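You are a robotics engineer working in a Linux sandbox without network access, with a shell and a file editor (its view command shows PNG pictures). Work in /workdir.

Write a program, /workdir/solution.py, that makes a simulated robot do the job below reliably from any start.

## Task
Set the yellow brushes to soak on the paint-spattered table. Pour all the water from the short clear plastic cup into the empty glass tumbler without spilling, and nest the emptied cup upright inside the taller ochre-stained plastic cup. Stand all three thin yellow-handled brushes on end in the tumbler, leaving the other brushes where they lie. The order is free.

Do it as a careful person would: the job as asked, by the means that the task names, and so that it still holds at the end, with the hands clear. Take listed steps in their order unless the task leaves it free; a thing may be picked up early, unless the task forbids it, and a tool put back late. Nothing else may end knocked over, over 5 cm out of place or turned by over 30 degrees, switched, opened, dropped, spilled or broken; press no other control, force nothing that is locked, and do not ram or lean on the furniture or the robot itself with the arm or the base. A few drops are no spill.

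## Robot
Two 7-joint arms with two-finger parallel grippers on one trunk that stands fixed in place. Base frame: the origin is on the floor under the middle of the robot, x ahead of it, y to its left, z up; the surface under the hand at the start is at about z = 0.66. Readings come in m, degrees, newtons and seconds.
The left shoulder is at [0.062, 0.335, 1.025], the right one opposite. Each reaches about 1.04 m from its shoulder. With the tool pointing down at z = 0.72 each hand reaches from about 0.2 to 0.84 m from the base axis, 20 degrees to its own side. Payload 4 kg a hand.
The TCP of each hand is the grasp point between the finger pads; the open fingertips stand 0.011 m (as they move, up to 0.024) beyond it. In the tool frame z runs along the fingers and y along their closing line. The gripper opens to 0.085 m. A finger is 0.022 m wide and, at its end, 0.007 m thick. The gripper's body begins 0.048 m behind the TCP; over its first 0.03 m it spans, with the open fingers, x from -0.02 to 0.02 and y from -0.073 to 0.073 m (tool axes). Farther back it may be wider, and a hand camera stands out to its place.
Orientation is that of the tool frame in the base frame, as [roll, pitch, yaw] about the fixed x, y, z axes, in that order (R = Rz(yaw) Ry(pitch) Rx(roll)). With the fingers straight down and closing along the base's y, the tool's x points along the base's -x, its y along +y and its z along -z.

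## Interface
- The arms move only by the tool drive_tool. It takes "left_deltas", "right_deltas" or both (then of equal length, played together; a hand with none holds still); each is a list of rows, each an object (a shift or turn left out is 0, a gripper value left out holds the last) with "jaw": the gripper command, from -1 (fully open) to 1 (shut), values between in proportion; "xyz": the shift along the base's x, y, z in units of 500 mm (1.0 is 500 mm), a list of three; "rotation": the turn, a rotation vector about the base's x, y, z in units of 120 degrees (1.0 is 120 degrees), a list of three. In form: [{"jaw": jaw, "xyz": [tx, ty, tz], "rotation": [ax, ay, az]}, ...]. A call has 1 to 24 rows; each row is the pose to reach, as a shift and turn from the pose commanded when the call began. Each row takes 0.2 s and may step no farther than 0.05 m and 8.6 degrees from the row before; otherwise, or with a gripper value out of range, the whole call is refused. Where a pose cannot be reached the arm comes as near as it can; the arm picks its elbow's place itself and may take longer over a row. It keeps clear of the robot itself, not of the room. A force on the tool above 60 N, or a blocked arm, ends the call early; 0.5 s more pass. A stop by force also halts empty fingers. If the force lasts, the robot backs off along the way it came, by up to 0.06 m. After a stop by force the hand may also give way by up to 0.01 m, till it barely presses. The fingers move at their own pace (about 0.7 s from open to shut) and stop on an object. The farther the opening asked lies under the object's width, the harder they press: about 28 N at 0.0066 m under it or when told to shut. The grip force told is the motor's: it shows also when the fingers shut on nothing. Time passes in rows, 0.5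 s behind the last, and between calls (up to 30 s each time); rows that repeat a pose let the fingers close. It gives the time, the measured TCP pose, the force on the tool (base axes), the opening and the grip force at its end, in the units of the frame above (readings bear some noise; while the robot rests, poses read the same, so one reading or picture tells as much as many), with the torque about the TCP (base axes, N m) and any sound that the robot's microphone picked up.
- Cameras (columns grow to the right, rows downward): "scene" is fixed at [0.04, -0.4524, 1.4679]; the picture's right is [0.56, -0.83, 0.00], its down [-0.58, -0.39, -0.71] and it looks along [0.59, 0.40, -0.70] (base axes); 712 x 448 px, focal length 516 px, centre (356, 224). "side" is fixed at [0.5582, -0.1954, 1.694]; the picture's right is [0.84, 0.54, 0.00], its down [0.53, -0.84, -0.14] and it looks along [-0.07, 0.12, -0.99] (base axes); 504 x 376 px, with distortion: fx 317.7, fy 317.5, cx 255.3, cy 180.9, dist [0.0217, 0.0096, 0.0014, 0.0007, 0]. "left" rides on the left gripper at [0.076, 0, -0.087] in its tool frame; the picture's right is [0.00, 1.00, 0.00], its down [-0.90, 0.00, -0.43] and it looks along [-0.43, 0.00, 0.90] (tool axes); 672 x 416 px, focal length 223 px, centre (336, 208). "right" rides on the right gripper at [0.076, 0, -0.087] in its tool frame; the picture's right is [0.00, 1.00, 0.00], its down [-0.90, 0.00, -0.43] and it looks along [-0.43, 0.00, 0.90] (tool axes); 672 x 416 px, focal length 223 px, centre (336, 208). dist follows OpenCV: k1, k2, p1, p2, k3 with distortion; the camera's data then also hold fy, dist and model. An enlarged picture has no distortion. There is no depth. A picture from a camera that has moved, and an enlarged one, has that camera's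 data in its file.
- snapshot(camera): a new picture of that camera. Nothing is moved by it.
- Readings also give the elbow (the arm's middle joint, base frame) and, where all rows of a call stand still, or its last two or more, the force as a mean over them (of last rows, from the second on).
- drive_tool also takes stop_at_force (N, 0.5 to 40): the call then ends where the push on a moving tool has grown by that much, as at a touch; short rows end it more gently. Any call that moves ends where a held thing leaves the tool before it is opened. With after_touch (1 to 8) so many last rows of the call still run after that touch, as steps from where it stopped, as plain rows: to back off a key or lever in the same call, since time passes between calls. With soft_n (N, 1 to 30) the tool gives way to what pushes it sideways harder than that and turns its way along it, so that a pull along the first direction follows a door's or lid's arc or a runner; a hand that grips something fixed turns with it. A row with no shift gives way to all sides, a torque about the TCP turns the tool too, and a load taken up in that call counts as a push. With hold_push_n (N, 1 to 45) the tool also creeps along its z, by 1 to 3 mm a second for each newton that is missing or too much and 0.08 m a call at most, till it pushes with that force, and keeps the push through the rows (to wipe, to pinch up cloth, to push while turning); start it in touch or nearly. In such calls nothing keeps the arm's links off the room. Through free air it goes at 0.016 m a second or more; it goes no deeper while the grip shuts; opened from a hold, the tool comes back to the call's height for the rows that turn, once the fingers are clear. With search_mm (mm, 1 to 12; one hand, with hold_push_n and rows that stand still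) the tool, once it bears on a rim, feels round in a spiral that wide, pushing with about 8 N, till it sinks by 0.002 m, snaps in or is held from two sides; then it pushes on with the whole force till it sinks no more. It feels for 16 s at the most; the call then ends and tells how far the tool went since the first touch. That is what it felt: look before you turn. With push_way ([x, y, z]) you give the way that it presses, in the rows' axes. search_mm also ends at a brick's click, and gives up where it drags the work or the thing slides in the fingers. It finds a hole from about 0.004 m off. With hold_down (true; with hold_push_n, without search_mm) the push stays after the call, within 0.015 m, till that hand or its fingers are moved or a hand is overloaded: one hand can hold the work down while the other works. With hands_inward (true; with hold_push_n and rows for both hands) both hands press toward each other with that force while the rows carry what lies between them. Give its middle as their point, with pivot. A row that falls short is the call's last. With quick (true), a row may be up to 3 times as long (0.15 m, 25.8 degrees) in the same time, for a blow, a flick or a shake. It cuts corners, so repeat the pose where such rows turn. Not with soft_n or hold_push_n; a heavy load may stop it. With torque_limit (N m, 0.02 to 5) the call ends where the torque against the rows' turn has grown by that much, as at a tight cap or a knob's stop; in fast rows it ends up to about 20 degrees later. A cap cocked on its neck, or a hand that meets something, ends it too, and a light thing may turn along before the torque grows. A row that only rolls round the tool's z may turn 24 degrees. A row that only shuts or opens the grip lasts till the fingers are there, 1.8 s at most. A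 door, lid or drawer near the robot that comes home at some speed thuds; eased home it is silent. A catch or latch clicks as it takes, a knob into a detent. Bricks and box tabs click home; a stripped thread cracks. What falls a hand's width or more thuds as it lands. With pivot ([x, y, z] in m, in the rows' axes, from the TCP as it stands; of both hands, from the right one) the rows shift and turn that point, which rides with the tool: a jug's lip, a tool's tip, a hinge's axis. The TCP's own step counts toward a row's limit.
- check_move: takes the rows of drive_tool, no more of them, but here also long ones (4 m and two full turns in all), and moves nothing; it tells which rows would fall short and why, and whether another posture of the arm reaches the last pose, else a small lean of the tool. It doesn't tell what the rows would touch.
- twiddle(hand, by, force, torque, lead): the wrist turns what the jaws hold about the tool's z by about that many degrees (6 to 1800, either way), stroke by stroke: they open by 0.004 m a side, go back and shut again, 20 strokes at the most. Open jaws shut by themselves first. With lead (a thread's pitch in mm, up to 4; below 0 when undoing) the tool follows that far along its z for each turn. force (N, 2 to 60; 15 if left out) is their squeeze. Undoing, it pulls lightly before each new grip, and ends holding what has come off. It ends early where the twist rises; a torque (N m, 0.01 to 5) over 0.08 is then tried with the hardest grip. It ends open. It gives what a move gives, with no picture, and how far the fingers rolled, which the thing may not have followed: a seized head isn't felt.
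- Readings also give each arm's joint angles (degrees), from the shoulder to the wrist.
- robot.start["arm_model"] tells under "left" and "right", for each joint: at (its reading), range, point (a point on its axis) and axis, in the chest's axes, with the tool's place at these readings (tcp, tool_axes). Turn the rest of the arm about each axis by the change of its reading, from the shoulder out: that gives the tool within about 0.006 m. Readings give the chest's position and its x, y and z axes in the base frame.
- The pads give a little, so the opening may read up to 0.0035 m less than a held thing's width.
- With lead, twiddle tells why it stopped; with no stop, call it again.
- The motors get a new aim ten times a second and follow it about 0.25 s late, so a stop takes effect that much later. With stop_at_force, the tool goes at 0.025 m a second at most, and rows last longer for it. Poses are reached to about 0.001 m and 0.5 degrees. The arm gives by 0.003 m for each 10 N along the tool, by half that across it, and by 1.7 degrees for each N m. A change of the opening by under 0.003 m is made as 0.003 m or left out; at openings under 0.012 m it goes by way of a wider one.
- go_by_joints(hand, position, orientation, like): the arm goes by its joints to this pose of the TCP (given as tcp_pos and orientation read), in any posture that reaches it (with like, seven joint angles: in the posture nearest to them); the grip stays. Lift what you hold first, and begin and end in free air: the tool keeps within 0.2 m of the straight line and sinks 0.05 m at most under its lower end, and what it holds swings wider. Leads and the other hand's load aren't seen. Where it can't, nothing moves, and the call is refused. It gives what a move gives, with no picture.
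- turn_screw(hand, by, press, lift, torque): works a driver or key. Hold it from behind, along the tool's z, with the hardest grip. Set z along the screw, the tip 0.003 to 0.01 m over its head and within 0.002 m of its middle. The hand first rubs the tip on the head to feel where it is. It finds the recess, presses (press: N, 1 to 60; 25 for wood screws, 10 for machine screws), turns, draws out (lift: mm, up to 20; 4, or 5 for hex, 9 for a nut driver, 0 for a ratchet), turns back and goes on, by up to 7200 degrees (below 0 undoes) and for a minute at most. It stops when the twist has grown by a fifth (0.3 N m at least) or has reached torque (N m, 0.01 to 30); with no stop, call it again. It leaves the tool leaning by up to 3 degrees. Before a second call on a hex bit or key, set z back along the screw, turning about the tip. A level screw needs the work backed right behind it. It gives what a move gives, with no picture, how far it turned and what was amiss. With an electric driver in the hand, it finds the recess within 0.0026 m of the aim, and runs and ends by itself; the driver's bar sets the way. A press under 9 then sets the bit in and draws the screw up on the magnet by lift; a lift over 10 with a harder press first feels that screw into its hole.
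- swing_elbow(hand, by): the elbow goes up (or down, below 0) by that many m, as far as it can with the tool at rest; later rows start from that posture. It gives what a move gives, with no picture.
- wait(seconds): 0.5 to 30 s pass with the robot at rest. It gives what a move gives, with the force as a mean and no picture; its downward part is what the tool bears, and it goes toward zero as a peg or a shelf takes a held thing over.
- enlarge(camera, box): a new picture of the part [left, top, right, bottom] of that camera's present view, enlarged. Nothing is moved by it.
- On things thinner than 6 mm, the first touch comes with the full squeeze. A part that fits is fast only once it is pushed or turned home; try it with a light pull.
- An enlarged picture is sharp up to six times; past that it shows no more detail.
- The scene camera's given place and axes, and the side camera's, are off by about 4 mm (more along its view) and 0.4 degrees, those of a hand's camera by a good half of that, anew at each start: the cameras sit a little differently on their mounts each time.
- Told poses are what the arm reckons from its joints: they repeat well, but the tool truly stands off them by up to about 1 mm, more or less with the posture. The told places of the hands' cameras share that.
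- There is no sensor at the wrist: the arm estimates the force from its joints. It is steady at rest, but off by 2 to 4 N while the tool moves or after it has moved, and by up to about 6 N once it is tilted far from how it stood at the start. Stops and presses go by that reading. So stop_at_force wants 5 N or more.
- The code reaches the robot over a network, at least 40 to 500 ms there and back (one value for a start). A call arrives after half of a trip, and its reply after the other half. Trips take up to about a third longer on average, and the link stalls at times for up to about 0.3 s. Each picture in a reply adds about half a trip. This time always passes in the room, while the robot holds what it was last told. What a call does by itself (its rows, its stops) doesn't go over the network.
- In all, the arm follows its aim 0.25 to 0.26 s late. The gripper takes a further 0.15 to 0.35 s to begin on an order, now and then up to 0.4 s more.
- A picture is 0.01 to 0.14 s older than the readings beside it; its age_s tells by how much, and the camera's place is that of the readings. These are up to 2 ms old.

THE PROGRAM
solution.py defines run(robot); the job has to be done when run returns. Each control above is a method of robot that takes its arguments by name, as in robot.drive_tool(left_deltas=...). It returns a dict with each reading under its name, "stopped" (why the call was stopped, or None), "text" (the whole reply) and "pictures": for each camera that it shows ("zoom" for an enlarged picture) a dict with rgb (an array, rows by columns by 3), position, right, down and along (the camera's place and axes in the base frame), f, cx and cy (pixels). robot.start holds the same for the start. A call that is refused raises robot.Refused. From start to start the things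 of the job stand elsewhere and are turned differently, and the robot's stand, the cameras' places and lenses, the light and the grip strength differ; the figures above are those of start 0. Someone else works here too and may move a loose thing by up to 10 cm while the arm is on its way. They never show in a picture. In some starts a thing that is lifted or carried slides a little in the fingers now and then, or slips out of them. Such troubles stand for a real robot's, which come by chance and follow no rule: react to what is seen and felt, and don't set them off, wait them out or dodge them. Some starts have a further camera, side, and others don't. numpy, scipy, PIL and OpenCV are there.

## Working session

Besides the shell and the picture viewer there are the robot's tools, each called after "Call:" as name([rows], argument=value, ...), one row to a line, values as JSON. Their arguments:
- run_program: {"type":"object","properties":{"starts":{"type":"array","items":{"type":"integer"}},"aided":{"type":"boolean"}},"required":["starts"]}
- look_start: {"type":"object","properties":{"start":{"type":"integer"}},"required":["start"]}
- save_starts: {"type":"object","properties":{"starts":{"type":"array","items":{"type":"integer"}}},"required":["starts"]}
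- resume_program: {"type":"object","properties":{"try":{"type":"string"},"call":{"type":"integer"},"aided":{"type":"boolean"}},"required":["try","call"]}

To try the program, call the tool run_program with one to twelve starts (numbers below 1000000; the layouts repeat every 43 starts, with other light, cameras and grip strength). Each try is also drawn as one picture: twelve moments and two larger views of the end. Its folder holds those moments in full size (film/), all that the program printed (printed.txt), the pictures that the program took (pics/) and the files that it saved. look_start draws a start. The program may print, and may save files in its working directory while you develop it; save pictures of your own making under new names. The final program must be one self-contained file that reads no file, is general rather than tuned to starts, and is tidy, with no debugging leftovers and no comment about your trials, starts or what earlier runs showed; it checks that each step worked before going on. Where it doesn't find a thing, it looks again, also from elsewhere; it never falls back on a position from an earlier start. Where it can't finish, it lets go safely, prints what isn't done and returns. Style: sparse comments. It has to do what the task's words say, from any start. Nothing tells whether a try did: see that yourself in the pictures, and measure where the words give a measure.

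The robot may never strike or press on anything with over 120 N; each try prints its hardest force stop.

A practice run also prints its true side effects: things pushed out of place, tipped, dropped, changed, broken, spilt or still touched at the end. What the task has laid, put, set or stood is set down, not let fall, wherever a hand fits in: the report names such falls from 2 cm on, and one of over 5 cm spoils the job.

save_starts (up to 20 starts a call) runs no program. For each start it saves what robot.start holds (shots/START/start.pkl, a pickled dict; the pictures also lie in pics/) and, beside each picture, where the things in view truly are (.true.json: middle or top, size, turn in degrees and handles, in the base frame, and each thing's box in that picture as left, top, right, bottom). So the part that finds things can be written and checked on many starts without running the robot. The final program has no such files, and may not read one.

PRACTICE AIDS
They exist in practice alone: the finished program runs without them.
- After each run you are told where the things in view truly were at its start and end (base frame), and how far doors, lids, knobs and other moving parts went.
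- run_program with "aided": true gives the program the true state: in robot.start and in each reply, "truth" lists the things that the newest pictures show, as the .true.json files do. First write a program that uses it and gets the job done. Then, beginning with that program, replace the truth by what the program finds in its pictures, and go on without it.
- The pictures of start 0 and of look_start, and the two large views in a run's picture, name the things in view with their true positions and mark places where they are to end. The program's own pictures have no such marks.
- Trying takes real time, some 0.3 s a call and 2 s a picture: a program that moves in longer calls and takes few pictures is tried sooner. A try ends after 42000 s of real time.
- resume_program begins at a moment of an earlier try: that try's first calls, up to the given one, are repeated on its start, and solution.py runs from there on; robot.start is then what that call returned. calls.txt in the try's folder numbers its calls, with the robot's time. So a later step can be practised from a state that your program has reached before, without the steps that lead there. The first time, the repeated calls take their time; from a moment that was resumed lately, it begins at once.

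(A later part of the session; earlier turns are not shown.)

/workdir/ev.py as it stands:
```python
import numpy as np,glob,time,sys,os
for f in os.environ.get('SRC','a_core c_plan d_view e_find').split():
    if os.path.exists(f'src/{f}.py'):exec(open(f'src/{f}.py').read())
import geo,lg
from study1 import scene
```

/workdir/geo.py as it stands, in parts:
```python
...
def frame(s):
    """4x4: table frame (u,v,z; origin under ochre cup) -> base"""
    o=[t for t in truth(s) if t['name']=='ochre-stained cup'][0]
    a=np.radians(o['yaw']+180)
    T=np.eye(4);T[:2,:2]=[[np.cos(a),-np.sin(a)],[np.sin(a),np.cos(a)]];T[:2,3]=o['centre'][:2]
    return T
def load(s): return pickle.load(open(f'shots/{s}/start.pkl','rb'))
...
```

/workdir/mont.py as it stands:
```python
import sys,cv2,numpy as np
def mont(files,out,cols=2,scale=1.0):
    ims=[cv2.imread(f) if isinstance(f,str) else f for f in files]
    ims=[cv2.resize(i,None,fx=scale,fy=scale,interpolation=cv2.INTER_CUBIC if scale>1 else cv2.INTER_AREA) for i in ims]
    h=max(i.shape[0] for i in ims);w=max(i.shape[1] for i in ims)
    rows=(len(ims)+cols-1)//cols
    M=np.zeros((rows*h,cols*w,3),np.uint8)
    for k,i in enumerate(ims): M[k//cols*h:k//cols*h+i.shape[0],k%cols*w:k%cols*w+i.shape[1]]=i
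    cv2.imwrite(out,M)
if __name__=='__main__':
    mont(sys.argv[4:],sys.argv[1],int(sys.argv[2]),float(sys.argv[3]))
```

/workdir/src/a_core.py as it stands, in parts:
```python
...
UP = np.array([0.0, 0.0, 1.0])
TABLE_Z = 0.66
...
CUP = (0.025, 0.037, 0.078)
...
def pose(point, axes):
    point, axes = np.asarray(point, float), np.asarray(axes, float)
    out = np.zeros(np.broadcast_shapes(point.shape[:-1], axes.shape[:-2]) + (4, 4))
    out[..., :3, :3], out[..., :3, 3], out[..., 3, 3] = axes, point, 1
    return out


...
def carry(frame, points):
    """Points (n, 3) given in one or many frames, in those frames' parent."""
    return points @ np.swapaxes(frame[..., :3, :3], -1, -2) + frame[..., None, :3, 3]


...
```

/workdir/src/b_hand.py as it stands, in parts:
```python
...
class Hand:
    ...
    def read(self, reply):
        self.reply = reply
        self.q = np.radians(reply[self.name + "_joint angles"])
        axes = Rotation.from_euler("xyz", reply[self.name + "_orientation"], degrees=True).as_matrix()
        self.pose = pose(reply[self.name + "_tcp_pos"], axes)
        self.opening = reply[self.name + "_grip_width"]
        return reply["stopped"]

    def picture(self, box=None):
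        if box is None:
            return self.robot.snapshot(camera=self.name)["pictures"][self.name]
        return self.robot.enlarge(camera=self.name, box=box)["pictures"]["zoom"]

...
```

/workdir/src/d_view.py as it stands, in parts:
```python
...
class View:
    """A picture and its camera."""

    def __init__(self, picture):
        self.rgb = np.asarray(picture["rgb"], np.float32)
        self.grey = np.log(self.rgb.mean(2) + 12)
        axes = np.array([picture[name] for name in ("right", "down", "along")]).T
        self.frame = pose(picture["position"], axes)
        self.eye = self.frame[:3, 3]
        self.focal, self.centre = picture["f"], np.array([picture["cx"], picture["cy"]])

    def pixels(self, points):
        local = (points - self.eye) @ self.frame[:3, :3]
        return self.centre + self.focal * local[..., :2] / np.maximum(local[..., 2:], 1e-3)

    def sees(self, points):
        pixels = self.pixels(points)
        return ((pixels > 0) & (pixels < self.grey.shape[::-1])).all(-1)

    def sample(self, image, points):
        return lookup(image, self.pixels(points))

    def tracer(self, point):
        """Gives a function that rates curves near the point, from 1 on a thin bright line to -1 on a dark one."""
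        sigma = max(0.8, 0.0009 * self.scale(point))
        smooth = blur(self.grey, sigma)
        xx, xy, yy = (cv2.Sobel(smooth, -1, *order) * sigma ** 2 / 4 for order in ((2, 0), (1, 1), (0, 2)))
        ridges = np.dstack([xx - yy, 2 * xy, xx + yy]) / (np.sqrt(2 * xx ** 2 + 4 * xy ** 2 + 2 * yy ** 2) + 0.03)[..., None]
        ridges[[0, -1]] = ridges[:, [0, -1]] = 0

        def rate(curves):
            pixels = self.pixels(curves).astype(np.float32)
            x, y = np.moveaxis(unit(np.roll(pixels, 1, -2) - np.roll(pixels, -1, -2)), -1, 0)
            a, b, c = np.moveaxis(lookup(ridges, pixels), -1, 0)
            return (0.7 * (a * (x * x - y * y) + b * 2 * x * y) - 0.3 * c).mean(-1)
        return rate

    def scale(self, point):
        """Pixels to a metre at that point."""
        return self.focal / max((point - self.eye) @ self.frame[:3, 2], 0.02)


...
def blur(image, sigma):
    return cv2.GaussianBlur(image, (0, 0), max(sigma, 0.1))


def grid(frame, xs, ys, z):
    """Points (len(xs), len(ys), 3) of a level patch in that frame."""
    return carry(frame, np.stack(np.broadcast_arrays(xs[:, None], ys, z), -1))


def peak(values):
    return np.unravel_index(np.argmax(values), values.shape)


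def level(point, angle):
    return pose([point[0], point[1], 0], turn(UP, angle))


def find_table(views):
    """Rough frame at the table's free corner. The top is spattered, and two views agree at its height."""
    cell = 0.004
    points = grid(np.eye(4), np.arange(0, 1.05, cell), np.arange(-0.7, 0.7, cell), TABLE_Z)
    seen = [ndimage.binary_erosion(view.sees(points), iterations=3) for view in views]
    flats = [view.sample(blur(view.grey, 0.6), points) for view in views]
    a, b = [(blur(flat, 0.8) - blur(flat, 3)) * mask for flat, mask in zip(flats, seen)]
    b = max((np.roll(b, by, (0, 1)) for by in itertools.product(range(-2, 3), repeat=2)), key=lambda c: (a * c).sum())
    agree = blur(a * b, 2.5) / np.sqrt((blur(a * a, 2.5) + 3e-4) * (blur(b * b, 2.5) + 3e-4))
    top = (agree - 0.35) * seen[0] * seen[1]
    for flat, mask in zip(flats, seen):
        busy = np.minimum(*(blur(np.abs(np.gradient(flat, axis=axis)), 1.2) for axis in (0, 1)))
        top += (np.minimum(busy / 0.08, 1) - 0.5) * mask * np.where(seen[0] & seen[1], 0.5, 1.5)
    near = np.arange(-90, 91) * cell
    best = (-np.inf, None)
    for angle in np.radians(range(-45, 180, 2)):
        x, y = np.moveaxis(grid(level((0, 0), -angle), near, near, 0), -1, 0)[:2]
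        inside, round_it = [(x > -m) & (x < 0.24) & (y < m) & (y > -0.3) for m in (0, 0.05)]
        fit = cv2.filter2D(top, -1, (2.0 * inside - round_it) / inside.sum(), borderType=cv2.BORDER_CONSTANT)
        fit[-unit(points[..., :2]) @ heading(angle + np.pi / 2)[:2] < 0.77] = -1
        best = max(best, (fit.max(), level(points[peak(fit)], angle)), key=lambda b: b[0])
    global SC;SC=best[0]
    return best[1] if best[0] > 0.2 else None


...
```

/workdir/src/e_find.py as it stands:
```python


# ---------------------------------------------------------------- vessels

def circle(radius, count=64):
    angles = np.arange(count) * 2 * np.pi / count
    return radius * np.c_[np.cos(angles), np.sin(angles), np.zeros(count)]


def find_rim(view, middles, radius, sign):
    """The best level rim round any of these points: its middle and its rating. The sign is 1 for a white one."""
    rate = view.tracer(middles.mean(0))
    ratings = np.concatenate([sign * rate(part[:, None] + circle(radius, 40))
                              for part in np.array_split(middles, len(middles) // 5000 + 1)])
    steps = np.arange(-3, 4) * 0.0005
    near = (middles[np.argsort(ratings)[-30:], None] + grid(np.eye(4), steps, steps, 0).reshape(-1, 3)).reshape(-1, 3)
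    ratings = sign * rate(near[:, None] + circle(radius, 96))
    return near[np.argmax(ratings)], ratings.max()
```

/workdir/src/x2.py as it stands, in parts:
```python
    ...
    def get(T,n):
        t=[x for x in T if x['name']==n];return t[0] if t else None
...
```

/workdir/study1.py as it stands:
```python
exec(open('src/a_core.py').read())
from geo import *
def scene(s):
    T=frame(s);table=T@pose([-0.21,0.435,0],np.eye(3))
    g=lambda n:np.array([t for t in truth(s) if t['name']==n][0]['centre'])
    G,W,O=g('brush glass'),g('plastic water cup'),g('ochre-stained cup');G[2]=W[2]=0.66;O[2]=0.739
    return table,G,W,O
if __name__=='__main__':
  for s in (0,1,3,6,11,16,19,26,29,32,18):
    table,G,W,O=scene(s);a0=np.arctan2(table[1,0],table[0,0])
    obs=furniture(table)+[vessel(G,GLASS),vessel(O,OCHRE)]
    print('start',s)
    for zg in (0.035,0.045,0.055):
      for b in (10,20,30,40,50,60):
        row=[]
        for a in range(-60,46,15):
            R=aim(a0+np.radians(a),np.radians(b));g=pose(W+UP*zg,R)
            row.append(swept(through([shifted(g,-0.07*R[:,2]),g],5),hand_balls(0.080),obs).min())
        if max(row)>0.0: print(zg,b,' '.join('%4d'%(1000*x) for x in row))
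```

View /workdir/v/m.png

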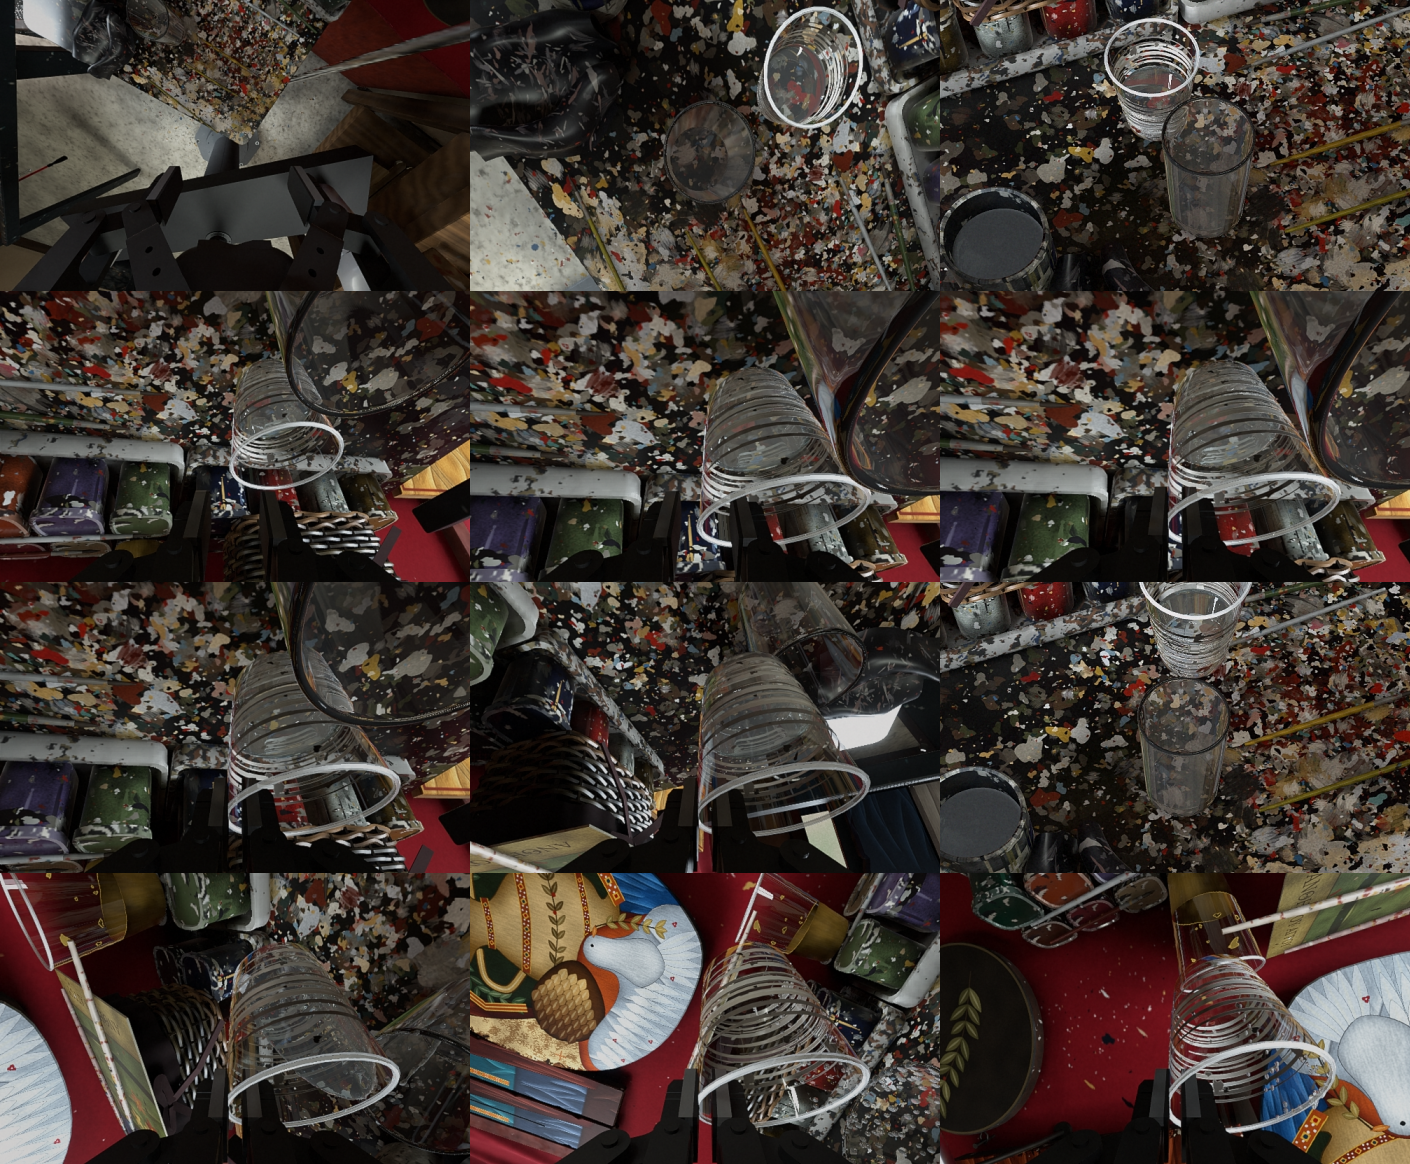

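```bash
cd /workdir && cat > t8.py <<'E'
from ev import *
L=lg.log('011_start3')
for e in L[:7]:print(e['tag'],e['box'],{k:np.round(v,3) for k,v in e['cam'].items()},lg.cam(e)['rgb'].shape)
E
python3 t8.py; cat t5.py; cat runs/011_start3/say.txt | cut -c1-200
```

```text
sv1 None {'position': array([ 0.423, -0.191,  1.08 ]), 'right': array([-0.256, -0.966, -0.021]), 'down': array([-0.88 ,  0.224,  0.418]), 'along': array([-0.4  ,  0.126, -0.908]), 'f': np.float64(223.2), 'cx': np.float64(336.0), 'cy': np.float64(208.0), 'age_s': np.float64(0.027)} (416, 672, 3)
sv1a [260, 0, 479, 224] {'position': array([ 0.423, -0.191,  1.08 ]), 'right': array([-0.256, -0.966, -0.021]), 'down': array([-0.88 ,  0.224,  0.418]), 'along': array([-0.4  ,  0.126, -0.908]), 'f': np.float64(414.5), 'cx': np.float64(273.8), 'cy': np.float64(386.3), 'age_s': np.float64(0.019)} (416, 672, 3)
sv1b [172, 0, 388, 186] {'position': array([ 0.423, -0.191,  1.08 ]), 'right': array([-0.256, -0.966, -0.022]), 'down': array([-0.88 ,  0.224,  0.418]), 'along': array([-0.4  ,  0.126, -0.908]), 'f': np.float64(499.2), 'cx': np.float64(461.2), 'cy': np.float64(465.2), 'age_s': np.float64(0.035)} (416, 672, 3)
sv1g [82, 0, 313, 121] {'position': array([ 0.423, -0.191,  1.08 ]), 'right': array([-0.256, -0.966, -0.021]), 'down': array([-0.88 ,  0.224,  0.418]), 'along': array([-0.4  ,  0.126, -0.908]), 'f': np.float64(649.3), 'cx': np.float64(738.9), 'cy': np.float64(605.1), 'age_s': np.float64(0.026)} (416, 672, 3)
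Lg [285, 106, 376, 183] {'position': array([0.392, 0.285, 1.289]), 'right': array([-0.908, -0.419,  0.001]), 'down': array([-0.396,  0.856, -0.332]), 'along': array([ 0.139, -0.302, -0.943]), 'f': np.float64(1205.8), 'cx': np.float64(365.7), 'cy': np.float64(551.1), 'age_s': np.float64(0.036)} (416, 672, 3)
sv2 None {'position': array([ 0.522, -0.035,  1.039]), 'right': array([ 0.258, -0.962,  0.092]), 'down': array([-0.901, -0.206,  0.382]), 'along': array([-0.348, -0.182, -0.92 ]), 'f': np.float64(223.2), 'cx': np.float64(336.0), 'cy': np.float64(208.0), 'age_s': np.float64(0.037)} (416, 672, 3)
sv2g [226, 0, 455, 188] {'position': array([ 0.522, -0.035,  1.04 ]), 'right': array([ 0.258, -0.962,  0.092]), 'down': array([-0.901, -0.205,  0.382]), 'along': array([-0.348, -0.181, -0.92 ]), 'f': np.float64(493.9), 'cx': np.float64(326.0), 'cy': np.float64(460.3), 'age_s': np.float64(0.043)} (416, 672, 3)
from ev import *
import collections
name,z,r,sg={'g':('brush glass',0.76,0.0335,-1),'c':('plastic water cup',0.7375,0.036,1),'o':('ochre-stained cup',0.852,0.041,1)}[sys.argv[1]]
if len(sys.argv)>3:r=float(sys.argv[3])
tags=sys.argv[2].split(',');R=collections.defaultdict(list)
for run in sorted(glob.glob('runs/011_*')):
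    s=int(run.split('start')[1]);L=lg.log(run[5:]);table,G,W,O=scene(s);P={'g':G,'c':W,'o':O}[sys.argv[1]].copy();P[2]=z
    for tag in tags:
        E=[e for e in L if e['tag']==tag]
        if not E:continue
        v=View(lg.cam(E[-1]));a=np.arange(-0.11,0.11,0.002);M=grid(level(P,0.3),a+0.0007,a+0.0005,z).reshape(-1,3)
        d=np.linalg.norm(M-P,axis=1);t=time.time()
        p,q=find_rim(v,M[d<0.012],r,sg);p2,q2=find_rim(v,M[d>0.02],r,sg)
        R[tag].append('%d:%.1f/%.2f/%.2f'%(s,1000*np.linalg.norm(p-P),q,q2))
for k in R:print(k,' '.join(R[k]))
print(time.time()-t)
45 (array([195.,  32.,  60.,  60.]), 1, (0.013), (0.011))
grip t 44.4 w 0.0069 26.4 err [-2. -2.  2.] tilt 0
lift1 t 46.4 w 0.0069 26.3 err [-2. -1.  2.] tilt 1
lift2 t 49.3 w 0.0069 26.7 err [-3. -2.  2.] tilt 1
over t 53.2 w 0.0069 26.6 err [-1. -1.  2.] tilt 1
tilt28 t 57.5 w 0.0064 26.3 err [-2. -1.  1.] tilt 29
tilt56 t 61.4 w 0.0064 26.5 err [-2. -2.  1.] tilt 57
tilt84 t 64.9 w 0.0064 26.2 err [-1. -2.  2.] tilt 85
tilt112 t 68.3 w 0.0064 26.0 err [-1. -2.  2.] tilt 112
back t 76.2 w 0.0064 26.1 err [-2. -1.  4.] tilt 2
((325.0), (0.009))
prenest t 87.4 w 0.006 25.3 err [-7.  0.  7.] tilt 36
above t 90.5 w 0.006 26.0 err [-7. -0.  6.] tilt 36
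in t 94.5 w 0.006 26.0 err [-6. -1.  5.] tilt 5
brush 0.26 ((0.14), (0.0), (0.064)) [ 29.  43. -22. 106.  25.  37. 149.]
touch stopped in row 5 (right hand): the force on the tool changed dz -0.8 [1.7, 1.4, 1.0]
  bgrip t 117.1 w 0.0053 24.7 err [ 0. -0. -1.] (0, [0.659, 0.666])
  blift t 119.6 w 0.0053 25.0 err [ 0. -1. -0.] (0, [0.749, 0.756])
  stand (array([-30., -40.]), (0.029)) [  53.   53.  -14.  102.   93.   89. -144.]
  babove t 139.3 w 0.0053 24.7 err [-0.  1. -0.] (79, [0.804, 1.057])
  bin t 143.2 w 0.0053 24.5 err [-0.  0. -0.] (73, [0.673, 0.917])
  now [(0.26, [0.042, 0.008, 0.121], 70, 0.67)]
brush 0.193 ((0.125), (0.0), (0.012)) [ 23.  39. -10. 110.  13.  32.   3.]
touch stopped in row 5 (right hand): the force on the tool changed dz -0.9 [2.6, -0.1, 0.1]
  bgrip t 170.7 w 0.0053 24.2 err [-1.  0. -1.] (1, [0.659, 0.666])
  blift t 173.2 w 0.0053 24.9 err [-1.  0.  1.] (1, [0.75, 0.756])
ASTRAY right [ 41.  36.  -5. 123.  -6.  -2.  -1.] [ 40.  36.  -6. 123. -15.  -2.   8.]
  stand (array([-60.,   0.]), (0.011)) [ 55.  48.  -6. 117. -78. -76.  17.]
  babove t 183.0 w 0.0048 24.9 err [-2. -0.  1.] (76, [0.803, 0.992])
  bin t 186.6 w 0.0048 24.2 err [-2.  1.  0.] (76, [0.672, 0.86])
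  now [(0.26, [0.042, 0.009, 0.122], 71, 0.67), (0.193, [0.018, -0.004, 0.097], 62, 0.671)]
brush 0.168 ((0.125), (0.0), (0.002)) [ 43.  44.  32. 105. -35.  41.  54.]
touch stopped in row 5 (right hand): the force on the tool changed dz -0.9 [1.9, -1.2, -0.6]
  bgrip t 216.3 w 0.0053 24.0 err [-1. -1. -1.] (0, [0.659, 0.666])
  blift t 218.9 w 0.0053 24.9 err [-0. -1. -0.] (1, [0.75, 0.757])
  stand (array([  0., -40.]), (0.017)) [ 54.  49.  -2. 131. -51. -80.  10.]
  babove t 228.8 w 0.0053 24.8 err [-2.  0.  0.] (79, [0.803, 0.968])
  bin t 232.5 w 0.0053 25.3 err [-0.  1. -0.] (79, [0.672, 0.837])
  now [(0.26, [0.042, 0.009, 0.122], 72, 0.67), (0.193, [0.022, 0.014, 0.095], 64, 0.67), (0.168, [0.004, 0.01, 0.088], 72, 0.67)]
```

```bash
cd /workdir && python3 - <<'E'
s=open('src/d_view.py').read()
s=s.replace("    global SC;SC=best[0]\n    return best[1] if best[0] > 0.2 else None","    return best[1] if best[0] > 0.5 else None")
s=s.replace('''    def __init__(self, picture):
        self.rgb''','''    def __init__(self, picture, mount=np.eye(4)):
        self.rgb''').replace('''self.frame = pose(picture["position"], axes)''','''self.frame = pose(picture["position"], axes) @ mount''')
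s+='''

def nudge(values):
    return pose(values[:3], Rotation.from_rotvec(values[3:]).as_matrix())


def ground(frames, rays):
    """Where rays, given in their cameras' frames, meet the table top."""
    rays = np.einsum("nij,nj->ni", frames[:, :3, :3], rays)
    return frames[:, :3, 3] + rays * (TABLE_Z - frames[:, 2, 3:]) / rays[:, 2:]


def calibrate(views, cameras, table):
    """Corrections for the mounts of two cameras that make all their views agree on the spatter."""
    half, play = 20, 15
    points = grid(table, np.arange(-0.015, 0.38, 0.001), np.arange(-0.35, 0.015, 0.001), TABLE_Z)
    flats = [view.sample(blur(view.grey, 0.5), points) for view in views]
    flats = [blur(flat, 1.2) - blur(flat, 6) for flat in flats]
    seen = [ndimage.minimum_filter(view.sees(points), 2 * half) for view in views]
    wide = half + play
    spots = list(itertools.product(*(range(wide, size - wide, 2 * half) for size in points.shape[:2])))
    which, rays = [], []
    for (a, b), (i, j) in itertools.product(itertools.combinations(range(len(views)), 2), spots):
        if seen[a][i, j] and seen[b][i, j]:
            fit = cv2.matchTemplate(flats[b][i - wide:i + wide + 1, j - wide:j + wide + 1],
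                                    flats[a][i - half:i + half + 1, j - half:j + half + 1], cv2.TM_CCOEFF_NORMED)
            if fit.max() > 0.6:
                which.append((a, b))
                twins = points[i, j], points[tuple(np.add(peak(fit), (i - play, j - play)))]
                rays.append([(p - views[k].eye) @ views[k].frame[:3, :3] for p, k in zip(twins, (a, b))])
    if len(which) < 20:
        return None
    which, rays = np.array(which), np.array(rays)
    spread = np.tile(np.repeat([0.0025, 0.0045], 3), 2)

    def misfit(values):
        mounts = [nudge(part) for part in (values * spread).reshape(2, 6)]
        frames = np.array([view.frame @ mounts[camera] for view, camera in zip(views, cameras)])
        apart = (ground(frames[which[:, 0]], rays[:, 0]) - ground(frames[which[:, 1]], rays[:, 1]))[:, :2] / 0.0015
        return np.r_[0.4 * (apart / (1 + (apart ** 2).sum(1, keepdims=True)) ** 0.25).ravel(), values]
    r=optimize.least_squares(misfit, np.zeros(12))
    global DBG;DBG=(len(which),np.median(np.abs(misfit(r.x*0)[:-12]))/0.4*1.5,np.median(np.abs(r.fun[:-12]))/0.4*1.5,r.x)
    return [nudge(part) for part in (r.x * spread).reshape(2, 6)]
'''
open('src/d_view.py','w').write(s)
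E
cat > t8.py <<'E'
from ev import *
import pickle
np.set_printoptions(precision=1,suppress=True,linewidth=200)
MO={}
for run in sorted(glob.glob('runs/011_*')):
    s=int(run.split('start')[1]);L=lg.log(run[5:]);table,G,W,O=scene(s);st=geo.load(s)
    E=[e for e in L if e['tag'] in('sv1a','sv1b','sv2','sv2g','Lg','bsva')][:6]
    V=[View(lg.cam(e)) for e in E]+[View(st['pictures'][n]) for n in('left','right')]
    C=[int(e['hand']=='right') for e in E]+[0,1]
    t=time.time();M=calibrate(V,C,table);t=time.time()-t;MO[s]=M
    print(s,'%.1fs'%t,DBG[0],'%.1f %.1f'%DBG[1:3],DBG[3])
    o=''
    for tag,P,z,r,sg in(('sv2g',W,0.7375,0.036,1),('precup',W,0.7375,0.036,1),('astride',W,0.7375,0.036,1),('Lg',W,0.7375,0.036,1),('Lg',G,0.76,0.0335,-1),('Lprenest',O,0.852,0.041,1),('prenest',O,0.852,0.041,1)):
        e=[e for e in L if e['tag']==tag][0];P=np.r_[P[:2],z];a=np.arange(-0.014,0.0141,0.002);Mi=grid(level(P,0.3),a,a,z).reshape(-1,3)
        er=[1000*np.linalg.norm(find_rim(View(lg.cam(e),m),Mi,r,sg)[0]-P) for m in(np.eye(4),M[int(e['hand']=='right')])]
        o+=' %s %.1f>%.1f'%(tag,*er)
    print('   ',o)
pickle.dump(MO,open('/tmp/mo.pkl','wb'))
E
python3 t8.py
```

```text
Traceback (most recent call last):
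  File "/workdir/t8.py", line 11, in <module>
    print(s,'%.1fs'%t,DBG[0],'%.1f %.1f'%DBG[1:3],DBG[3])
                      ^^^
NameError: name 'DBG' is not defined
```

```bash
cd /workdir && cat > t9.py <<'E'
from ev import *
s=int(sys.argv[1]);L=lg.log('011_start%d'%s);table,G,W,O=scene(s);st=geo.load(s)
E=[e for e in L if e['tag'] in('sv1a','sv1b','sv2','sv2g','Lg','bsva')][:6]
V=[View(lg.cam(e)) for e in E]+[View(st['pictures'][n]) for n in('left','right')]
points = grid(table, np.arange(-0.015, 0.38, 0.001), np.arange(-0.35, 0.015, 0.001), TABLE_Z)
from mont import mont
mont([(v.sample(v.rgb,points)*v.sees(points)[...,None]*1.5).clip(0,255).astype(np.uint8)[...,::-1] for v in V],'v/m.png',4,1)
E
ls -d runs/011*; python3 t9.py 10
```

```text
runs/011_start10
runs/011_start11
runs/011_start12
runs/011_start2
runs/011_start28
runs/011_start3
runs/011_start4
runs/011_start5
runs/011_start6
runs/011_start7
runs/011_start8
runs/011_start9
```

View /workdir/v/m.png

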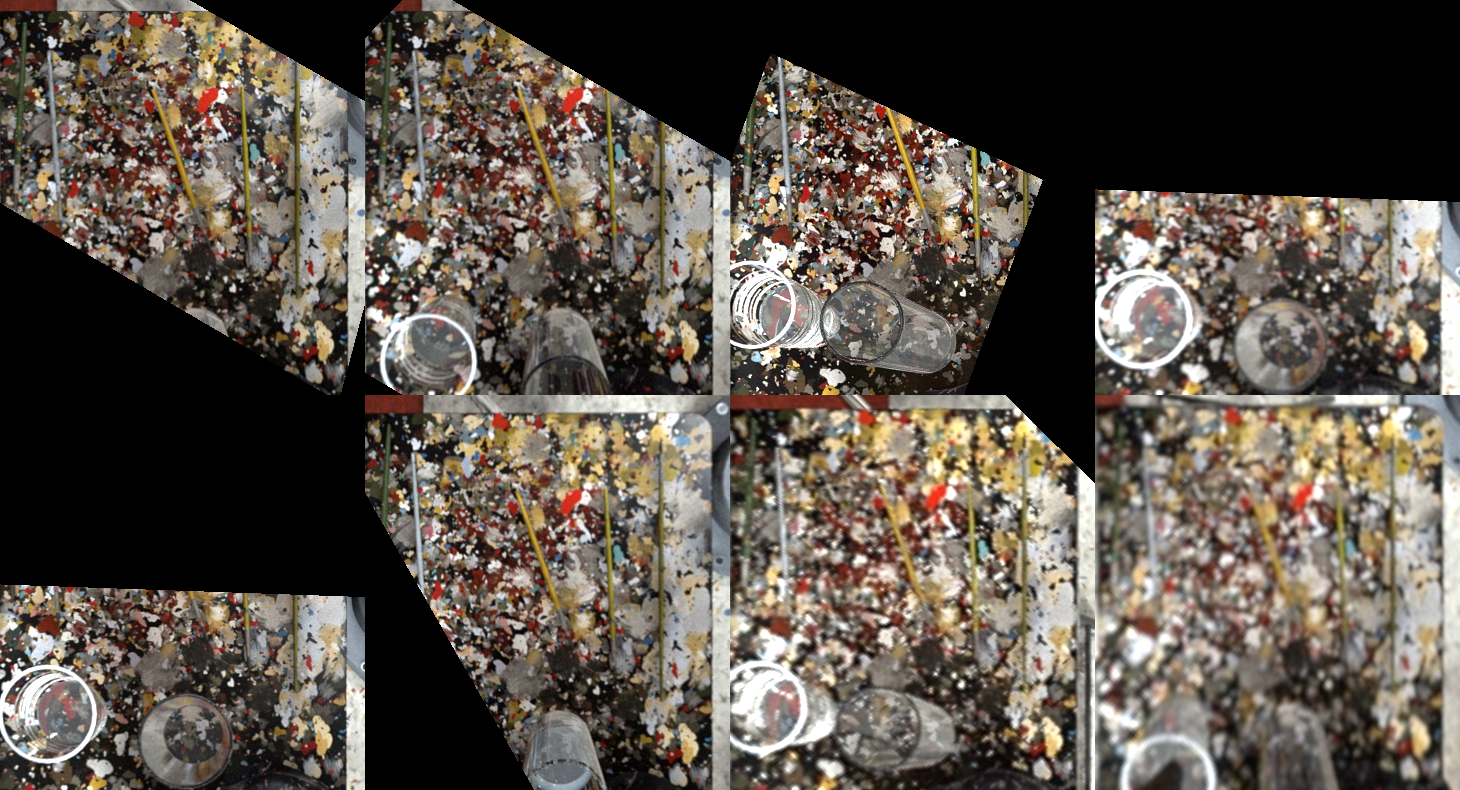

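```bash
cd /workdir && sed -i 's/^import pickle/import pickle,ev/; s/DBG\[/ev.DBG[/g' t8.py && python3 t8.py
```

```text
10 0.5s 860 1.2 0.2 [ 0.5 -0.2  0.6  0.2  0.2 -0.2  0.5  0.5  1.7  0.   0.4  0.3]
     sv2g 4.2>0.0 precup 2.1>1.1 astride 1.4>1.4 Lg 1.5>0.4 Lg 1.7>0.7 Lprenest 1.5>0.6 prenest 10.2>0.9
11 0.5s 845 1.6 0.3 [-0.7  0.6 -1.  -0.   1.  -0.1  0.1  0.9 -0.2 -0.1 -1.  -1.1]
     sv2g 2.1>1.1 precup 3.0>1.1 astride 4.5>2.9 Lg 1.6>1.0 Lg 1.0>2.2 Lprenest 1.0>0.6 prenest 6.9>1.1
12 0.6s 1038 1.9 0.3 [-1.7 -0.4 -0.8 -1.6  0.8  0.3 -0.   0.3 -2.   1.4  1.2 -1. ]
     sv2g 5.9>0.7 precup 3.4>1.4 astride 3.3>2.1 Lg 6.0>1.7 Lg 3.8>0.5 Lprenest 9.8>3.4 prenest 8.2>1.5
2 0.7s 1226 1.4 0.2 [-0.3  0.5 -0.3 -1.2 -0.4  0.   0.7  1.  -2.3  0.3  0.1 -0.6]
     sv2g 2.4>0.6 precup 3.6>1.1 astride 13.8>1.0 Lg 7.4>1.0 Lg 5.8>0.9 Lprenest 8.5>0.0 prenest 4.3>0.5
28 0.6s 1105 0.9 0.3 [ 0.1  0.  -1.9 -1.   0.4  0.6  0.1  1.   1.3  0.8  0.2 -0.5]
     sv2g 2.4>1.4 precup 2.1>1.7 astride 1.1>4.8 Lg 1.7>1.0 Lg 1.4>1.5 Lprenest 2.1>0.7 prenest 7.6>2.8
3 0.6s 1060 1.5 0.3 [-0.7  0.4  1.9 -0.  -0.  -1.6  0.3  0.7 -1.1 -0.5 -0.8 -1.7]
     sv2g 2.0>1.8 precup 2.8>1.7 astride 6.1>1.8 Lg 3.5>2.1 Lg 2.2>1.8 Lprenest 5.9>3.1 prenest 9.1>4.0
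4 0.6s 1088 1.1 0.2 [ 0.1 -0.4 -0.6 -0.6 -0.7  0.4  0.7  0.5 -1.7  0.6 -0.2  0.2]
     sv2g 2.7>1.1 precup 2.4>1.0 astride 4.8>1.0 Lg 1.6>1.3 Lg 1.8>0.6 Lprenest 2.4>1.5 prenest 2.5>2.1
5 0.6s 977 1.2 0.2 [-0.5 -0.1  1.6  1.1 -0.4 -0.3  0.8 -0.1  0.9 -0.   1.1 -0.4]
     sv2g 2.5>1.5 precup 3.8>0.7 astride 7.1>0.7 Lg 5.8>1.6 Lg 6.1>2.4 Lprenest 6.9>3.1 prenest 5.8>1.2
6 0.6s 1055 0.9 0.2 [-0.  -0.5 -0.6  0.1 -0.8 -0.3  0.4  0.2 -0.3  0.  -0.1  0.2]
     sv2g 0.0>1.1 precup 0.9>0.6 astride 1.5>1.0 Lg 3.5>1.5 Lg 5.3>2.0 Lprenest 5.4>0.7 prenest 3.1>0.4
7 0.6s 1104 1.5 0.2 [-0.3  0.9 -0.8  0.6  1.1 -0.1  0.4  0.9  0.4 -0.2 -0.2  0.6]
     sv2g 3.5>1.8 precup 2.8>2.0 astride 2.0>4.1 Lg 3.8>1.6 Lg 2.7>0.9 Lprenest 4.2>4.1 prenest 4.6>2.1
8 0.5s 828 0.7 0.3 [ 0.2 -0.1 -0.2  0.8 -0.3 -1.5  0.1  0.2  0.7 -0.2  0.  -0.3]
     sv2g 1.3>0.6 precup 2.1>2.0 astride 2.0>2.0 Lg 4.2>1.3 Lg 4.9>2.0 Lprenest 9.9>3.3 prenest 6.1>3.6
9 0.6s 1062 1.9 0.3 [-0.5 -0.2 -2.   0.3  1.4  0.1 -0.   0.3 -1.1  1.2  1.7  1. ]
     sv2g 5.7>2.2 precup 3.5>2.4 astride 2.8>1.4 Lg 4.5>0.4 Lg 5.4>2.1 Lprenest 4.8>3.5 prenest 4.5>4.8
```

```bash
cd /workdir && python3 - <<'E'
s=open('src/d_view.py').read()
s=s.replace('''    r=optimize.least_squares(misfit, np.zeros(12))
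    global DBG;DBG=(len(which),np.median(np.abs(misfit(r.x*0)[:-12]))/0.4*1.5,np.median(np.abs(r.fun[:-12]))/0.4*1.5,r.x)
    return [nudge(part) for part in (r.x * spread).reshape(2, 6)]
''','''    return nudge((optimize.least_squares(misfit, np.zeros(12)).x * spread).reshape(2, 6))
''').replace('''mounts = [nudge(part) for part in (values * spread).reshape(2, 6)]''','''mounts = nudge((values * spread).reshape(2, 6))''').replace('''    return pose(values[:3], Rotation.from_rotvec(values[3:]).as_matrix())''','''    """Poses from rows of a shift and a rotation vector."""
    return pose(values[:, :3], Rotation.from_rotvec(values[:, 3:]).as_matrix())''')
open('src/d_view.py','w').write(s)
E
cat >> src/e_find.py <<'E'


def search(score, spread):
    """The values with the best score, about as far from zero as spread, and that score."""
    random = np.random.default_rng(0)
    values = spread * random.normal(size=(8000, len(spread)))
    for shrink in (0.25, 0.12, 0.06, 0.03, 0.015):
        best = values[np.argsort(score(values))[-40:]]
        values = np.vstack([best, np.repeat(best, 30, 0) + shrink * np.multiply(spread, random.normal(size=(1200, len(spread))))])
    scores = score(values)
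    return values[np.argmax(scores)], scores.max()


def fit_held_cup(view, tool, cup):
    """The pose of the pinched cup, from the one it last had, and the rating of its rim there."""
    rim = carry(np.linalg.inv(tool) @ cup, circle(CUP[1] - 0.001) + (CUP[2] - 0.0005) * UP)
    rate = view.tracer(carry(tool, rim).mean(0))
    spread = np.array([0.005, 0.002, 0.006, 0.03, 0.14, 0.01])

    def score(values):
        return rate(carry(tool @ nudge(values), rim)) - 0.003 * ((values / spread) ** 2).sum(1)
    values, rating = search(score, spread)
    return tool @ nudge(values[None])[0] @ np.linalg.inv(tool) @ cup, rating
E
cat > t9.py <<'E'
from ev import *
import pickle
from mont import mont
np.set_printoptions(precision=1,suppress=True,linewidth=200)
MO=pickle.load(open('/tmp/mo.pkl','rb'));ims=[]
for run in sorted(glob.glob('runs/011_*')):
    s=int(run.split('start')[1]);L=lg.log(run[5:]);table,G,W,O=scene(s)
    held=None;o=''
    for e in L:
        if e['tag'] not in 'grip lift1 lift2 over tilt28 tilt56 tilt84 tilt112 back prenest above in'.split():continue
        tool=e['poses']['right']
        if held is None:held=np.linalg.inv(pose(W,np.eye(3)))@tool
        v=View(lg.cam(e),MO[s][1]);t=time.time()
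        cup,q=fit_held_cup(v,tool,tool@np.linalg.inv(held));held=np.linalg.inv(cup)@tool;t=time.time()-t
        T=[x for x in e['truth'] if x['name']=='plastic water cup']
        if T:o+=' %.2f/%.1f/%.0f'%(q,1000*np.linalg.norm(carry(cup,0.039*UP[None])[0]-T[0]['centre']),np.degrees(np.arccos(cup[2,2]))-T[0]['tilt'])
        if e['tag'] in('lift1','prenest'):
            im=v.rgb[...,::-1].astype(np.uint8).copy()
            for p in v.pixels(carry(cup,np.vstack([circle(0.036,30)+0.0775*UP,circle(0.025,20)]))):cv2.circle(im,tuple(p.astype(int)),2,(0,255,0),-1)
            ims.append(im)
    print(s,o,'%.2fs'%t)
mont(ims[:12]+ims[-4:],'v/m.png',4,0.55)
E
python3 t9.py
```

```text
10  0.56/1.5/-0 0.54/2.9/-1 0.58/1.8/-0 0.55/2.3/-1 0.57/1.6/0 0.56/2.0/0 0.54/2.0/0 0.53/1.1/0 0.56/2.3/0 0.59/1.5/0 0.55/2.4/-0 0.57/1.6/0 0.08s
11  0.54/2.0/0 0.56/1.1/0 0.58/0.9/0 0.57/1.7/0 0.57/2.9/-0 0.56/2.3/-0 0.56/0.7/0 0.57/0.9/1 0.57/1.6/0 0.56/1.9/-0 0.53/2.2/-1 0.57/1.6/-0 0.09s
12  0.58/1.4/1 0.58/1.8/1 0.58/2.1/1 0.52/1.7/0 0.56/2.5/0 0.59/1.8/0 0.55/2.3/-0 0.56/1.6/-0 0.51/2.1/0 0.59/2.2/-1 0.55/3.5/-0 0.56/2.1/1 0.08s
2  0.55/0.6/-0 0.55/2.4/-0 0.57/1.3/0 0.60/1.7/-0 0.58/1.5/-1 0.55/2.6/-1 0.53/2.9/-2 0.51/4.0/-2 0.59/1.7/0 0.56/1.0/-0 0.52/2.0/0 0.56/1.8/1 0.08s
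28  0.54/2.1/-0 0.52/2.2/1 0.53/2.3/0 0.56/2.4/1 0.55/2.4/1 0.54/2.1/1 0.54/2.8/-0 0.52/2.7/-0 0.57/2.3/1 0.39/3.3/0 0.49/5.2/1 0.50/2.5/1 0.08s
3  0.56/2.3/1 0.57/1.8/-1 0.60/2.8/-0 0.53/3.1/-0 0.58/2.4/-0 0.58/2.5/-0 0.54/3.4/-1 0.54/3.2/-0 0.52/2.0/1 0.54/2.8/0 0.53/2.8/0 0.55/2.8/0 0.08s
4  0.53/2.2/-0 0.57/1.9/1 0.58/2.3/-0 0.53/2.1/1 0.56/2.4/-1 0.57/1.2/-1 0.55/2.1/-1 0.53/2.4/-1 0.53/1.8/-0 0.56/1.7/1 0.49/2.4/1 0.54/2.1/0 0.09s
5  0.61/1.0/-0 0.61/1.2/-0 0.61/0.6/-0 0.61/1.3/-0 0.58/0.8/-0 0.56/1.5/-0 0.55/0.8/0 0.55/2.0/-1 0.59/0.9/0 0.52/4.9/1 0.52/3.7/0 0.50/1.8/1 0.08s
6  0.56/1.7/0 0.54/3.0/-0 0.59/1.0/-0 0.57/1.2/-0 0.57/1.3/-0 0.54/0.8/0 0.55/1.2/-1 0.54/0.8/1 0.57/2.5/1 0.57/1.9/0 0.57/2.0/1 0.56/2.2/-1 0.08s
7  0.51/2.4/-0 0.51/1.9/0 0.48/7.9/1 0.54/2.0/-0 0.52/2.1/-3 0.58/1.3/-0 0.58/1.0/-1 0.56/1.4/-1 0.54/1.9/-0 0.47/2.9/0 0.51/3.1/1 0.50/2.2/0 0.08s
8  0.62/2.2/-0 0.51/2.7/1 0.53/1.7/-1 0.24/17.9/-23 0.37/9.1/-5 0.54/3.0/-2 0.53/4.9/-0 0.44/5.4/1 0.29/16.1/-0 0.23/16.5/11 0.31/8.0/3 0.08s
9  0.49/3.3/1 0.49/3.6/1 0.53/2.9/0 0.54/1.8/-0 0.58/2.0/-0 0.53/0.7/-1 0.54/1.1/-1 0.53/2.5/-1 0.53/2.3/2 0.50/6.9/1 0.48/2.2/-0 0.52/2.3/1 0.08s
```

View /workdir/v/m.png

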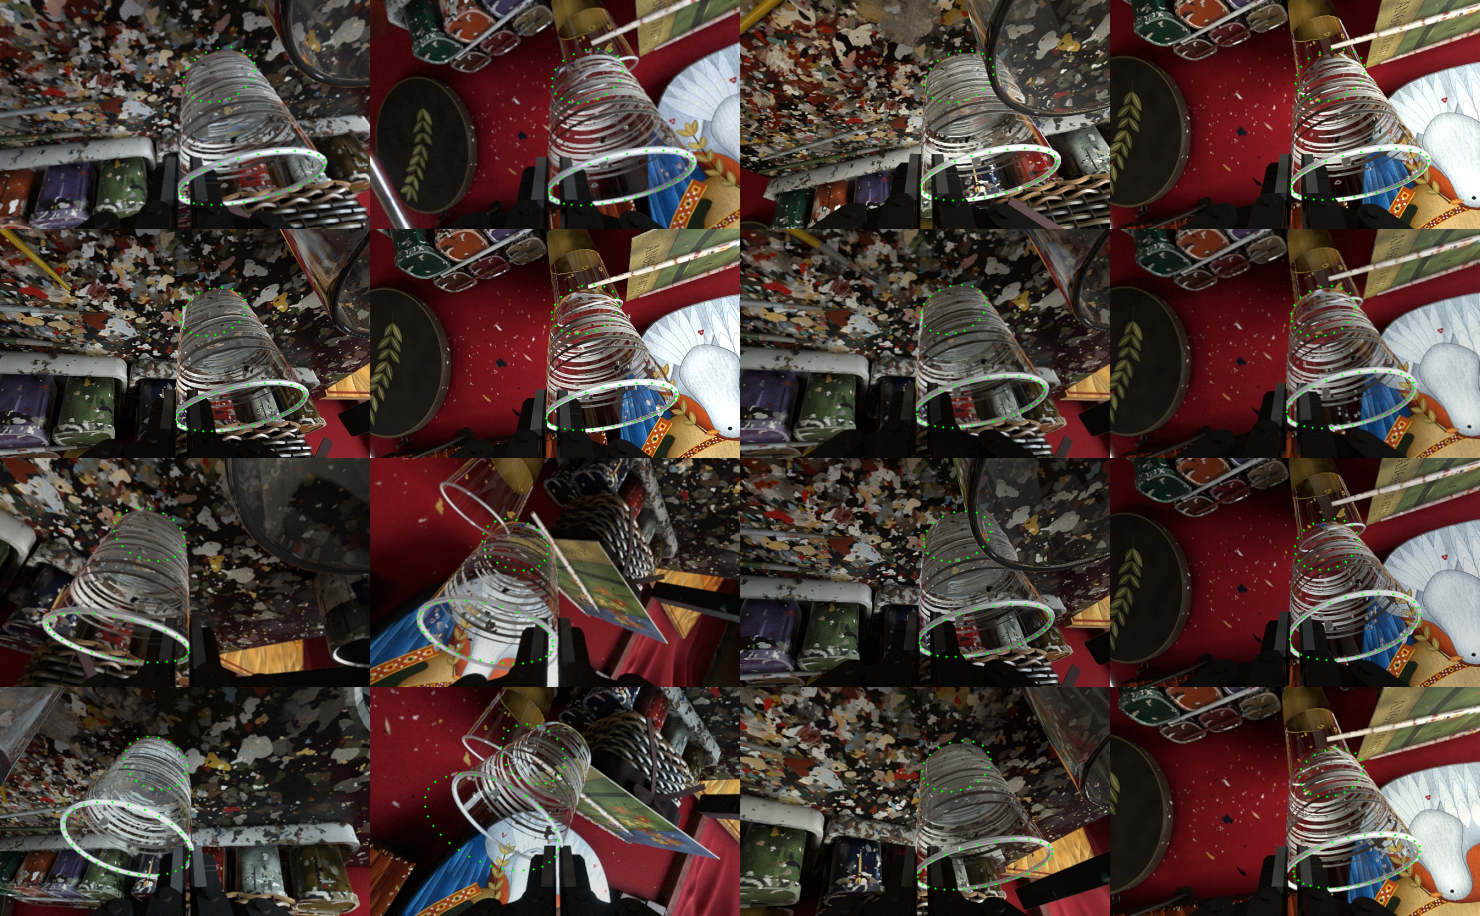

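```bash
cd /workdir && python3 - <<'E'
s=open('src/d_view.py').read()
s=s.replace("def tracer(self, point):","def tracer(self, point, width=0.002):").replace("sigma = max(0.8, 0.0009 * self.scale(point))","sigma = max(0.8, 0.45 * width * self.scale(point))")
open('src/d_view.py','w').write(s)
s=open('src/e_find.py').read()
s=s.replace("values = spread * random.normal(size=(8000, len(spread)))","values = spread * random.normal(size=(20000, len(spread))) * random.uniform(0.1, 1.5, (20000, 1))")
s=s.replace("rate = view.tracer(carry(tool, rim).mean(0))","rate = view.tracer(carry(tool, rim).mean(0), float(os.environ.get('WD',0.003)))")
s=s.replace("spread = np.array([0.005, 0.002, 0.006, 0.03, 0.14, 0.01])","spread = np.array([0.005, 0.002, 0.006, float(os.environ.get('RX',0.03)), 0.14, 0.01])")
s=s.replace("- 0.003 * (","- float(os.environ.get('PR',0.003)) * (")
open('src/e_find.py','w').write(s)
s=open('t9.py').read()
s=s.replace("if T:o+=","if T:ER.append((s,q,1000*np.linalg.norm(carry(cup,0.039*UP[None])[0]-T[0]['centre']),np.degrees(np.arccos(cup[2,2]))-T[0]['tilt']));o+=").replace("ims=[]","ims=[];ER=[]").replace("    print(s,o,'%.2fs'%t)","    if s in(8,9):print(s,o,'%.2fs'%t)")
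s+="\nER=np.array(ER);E=ER[ER[:,0]!=8];print('q min %.2f  err mean %.1f max %.1f tilt rms %.1f max %.1f'%(E[:,1].min(),E[:,2].mean(),E[:,2].max(),E[:,3].std(),abs(E[:,3]).max()))"
open('t9.py','w').write(s)
E
for p in "0.003 0.03 0.003" "0.003 0.12 0.003" "0.004 0.12 0.003" "0.003 0.12 0.01"; do set -- $p; echo $p; WD=$1 RX=$2 PR=$3 python3 t9.py; done
```

```text
0.003 0.03 0.003
8  0.63/2.7/-0 0.54/2.1/0 0.57/2.1/-1 0.21/20.1/-7 0.46/4.6/-4 0.58/2.3/-1 0.55/3.7/-2 0.45/4.1/1 0.27/15.4/-9 0.25/16.7/13 0.31/12.2/7 0.14s
9  0.50/1.8/0 0.47/5.0/2 0.52/2.1/1 0.56/3.7/1 0.58/0.9/0 0.55/1.0/-1 0.55/2.2/-0 0.54/4.7/-1 0.56/3.7/1 0.52/6.8/1 0.49/3.4/0 0.54/3.8/1 0.14s
q min 0.38  err mean 2.7 max 10.5 tilt rms 0.9 max 3.6
0.003 0.12 0.003
8  0.63/2.3/-1 0.53/3.8/-1 0.57/1.8/-1 0.29/33.1/-17 0.30/14.6/-14 0.57/2.2/-2 0.55/2.7/-2 0.45/3.6/0 0.52/0.7/-2 0.46/4.4/-2 0.35/15.9/-5 0.13s
9  0.50/1.6/0 0.47/3.3/2 0.54/1.6/1 0.56/3.7/1 0.58/0.7/0 0.55/1.2/-1 0.55/2.2/-0 0.55/4.9/-1 0.56/3.4/1 0.52/6.0/1 0.50/3.9/0 0.54/4.0/1 0.14s
q min 0.40  err mean 2.2 max 10.2 tilt rms 0.9 max 3.1
0.004 0.12 0.003
8  0.62/2.9/-1 0.54/2.2/-0 0.58/1.8/-1 0.29/32.5/-17 0.55/4.5/-3 0.59/2.7/-1 0.55/4.1/-2 0.43/2.6/0 0.52/0.8/-2 0.45/4.8/-3 0.35/31.6/5 0.13s
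9  0.51/1.0/1 0.48/5.5/1 0.54/0.8/1 0.56/2.5/1 0.59/1.0/0 0.56/2.0/-1 0.56/3.7/-0 0.56/6.3/-2 0.56/3.8/1 0.52/6.3/1 0.49/4.9/1 0.55/2.1/1 0.12s
q min 0.39  err mean 3.5 max 12.3 tilt rms 1.1 max 4.0
0.003 0.12 0.01
8  0.62/2.2/-0 0.47/2.1/-0 0.56/1.4/-1 0.23/29.5/-20 0.39/1.1/-3 0.58/2.1/-1 0.55/3.4/-2 0.44/2.9/0 0.43/0.9/-2 0.45/4.5/-2 0.30/15.6/-4 0.13s
9  0.50/1.8/0 0.46/3.0/2 0.53/1.7/1 0.55/3.3/1 0.58/0.8/0 0.55/1.1/-1 0.55/2.2/-0 0.54/4.9/-2 0.56/3.4/2 0.52/6.2/1 0.50/3.9/0 0.54/3.9/1 0.12s
q min 0.39  err mean 2.1 max 7.4 tilt rms 0.9 max 3.0
```

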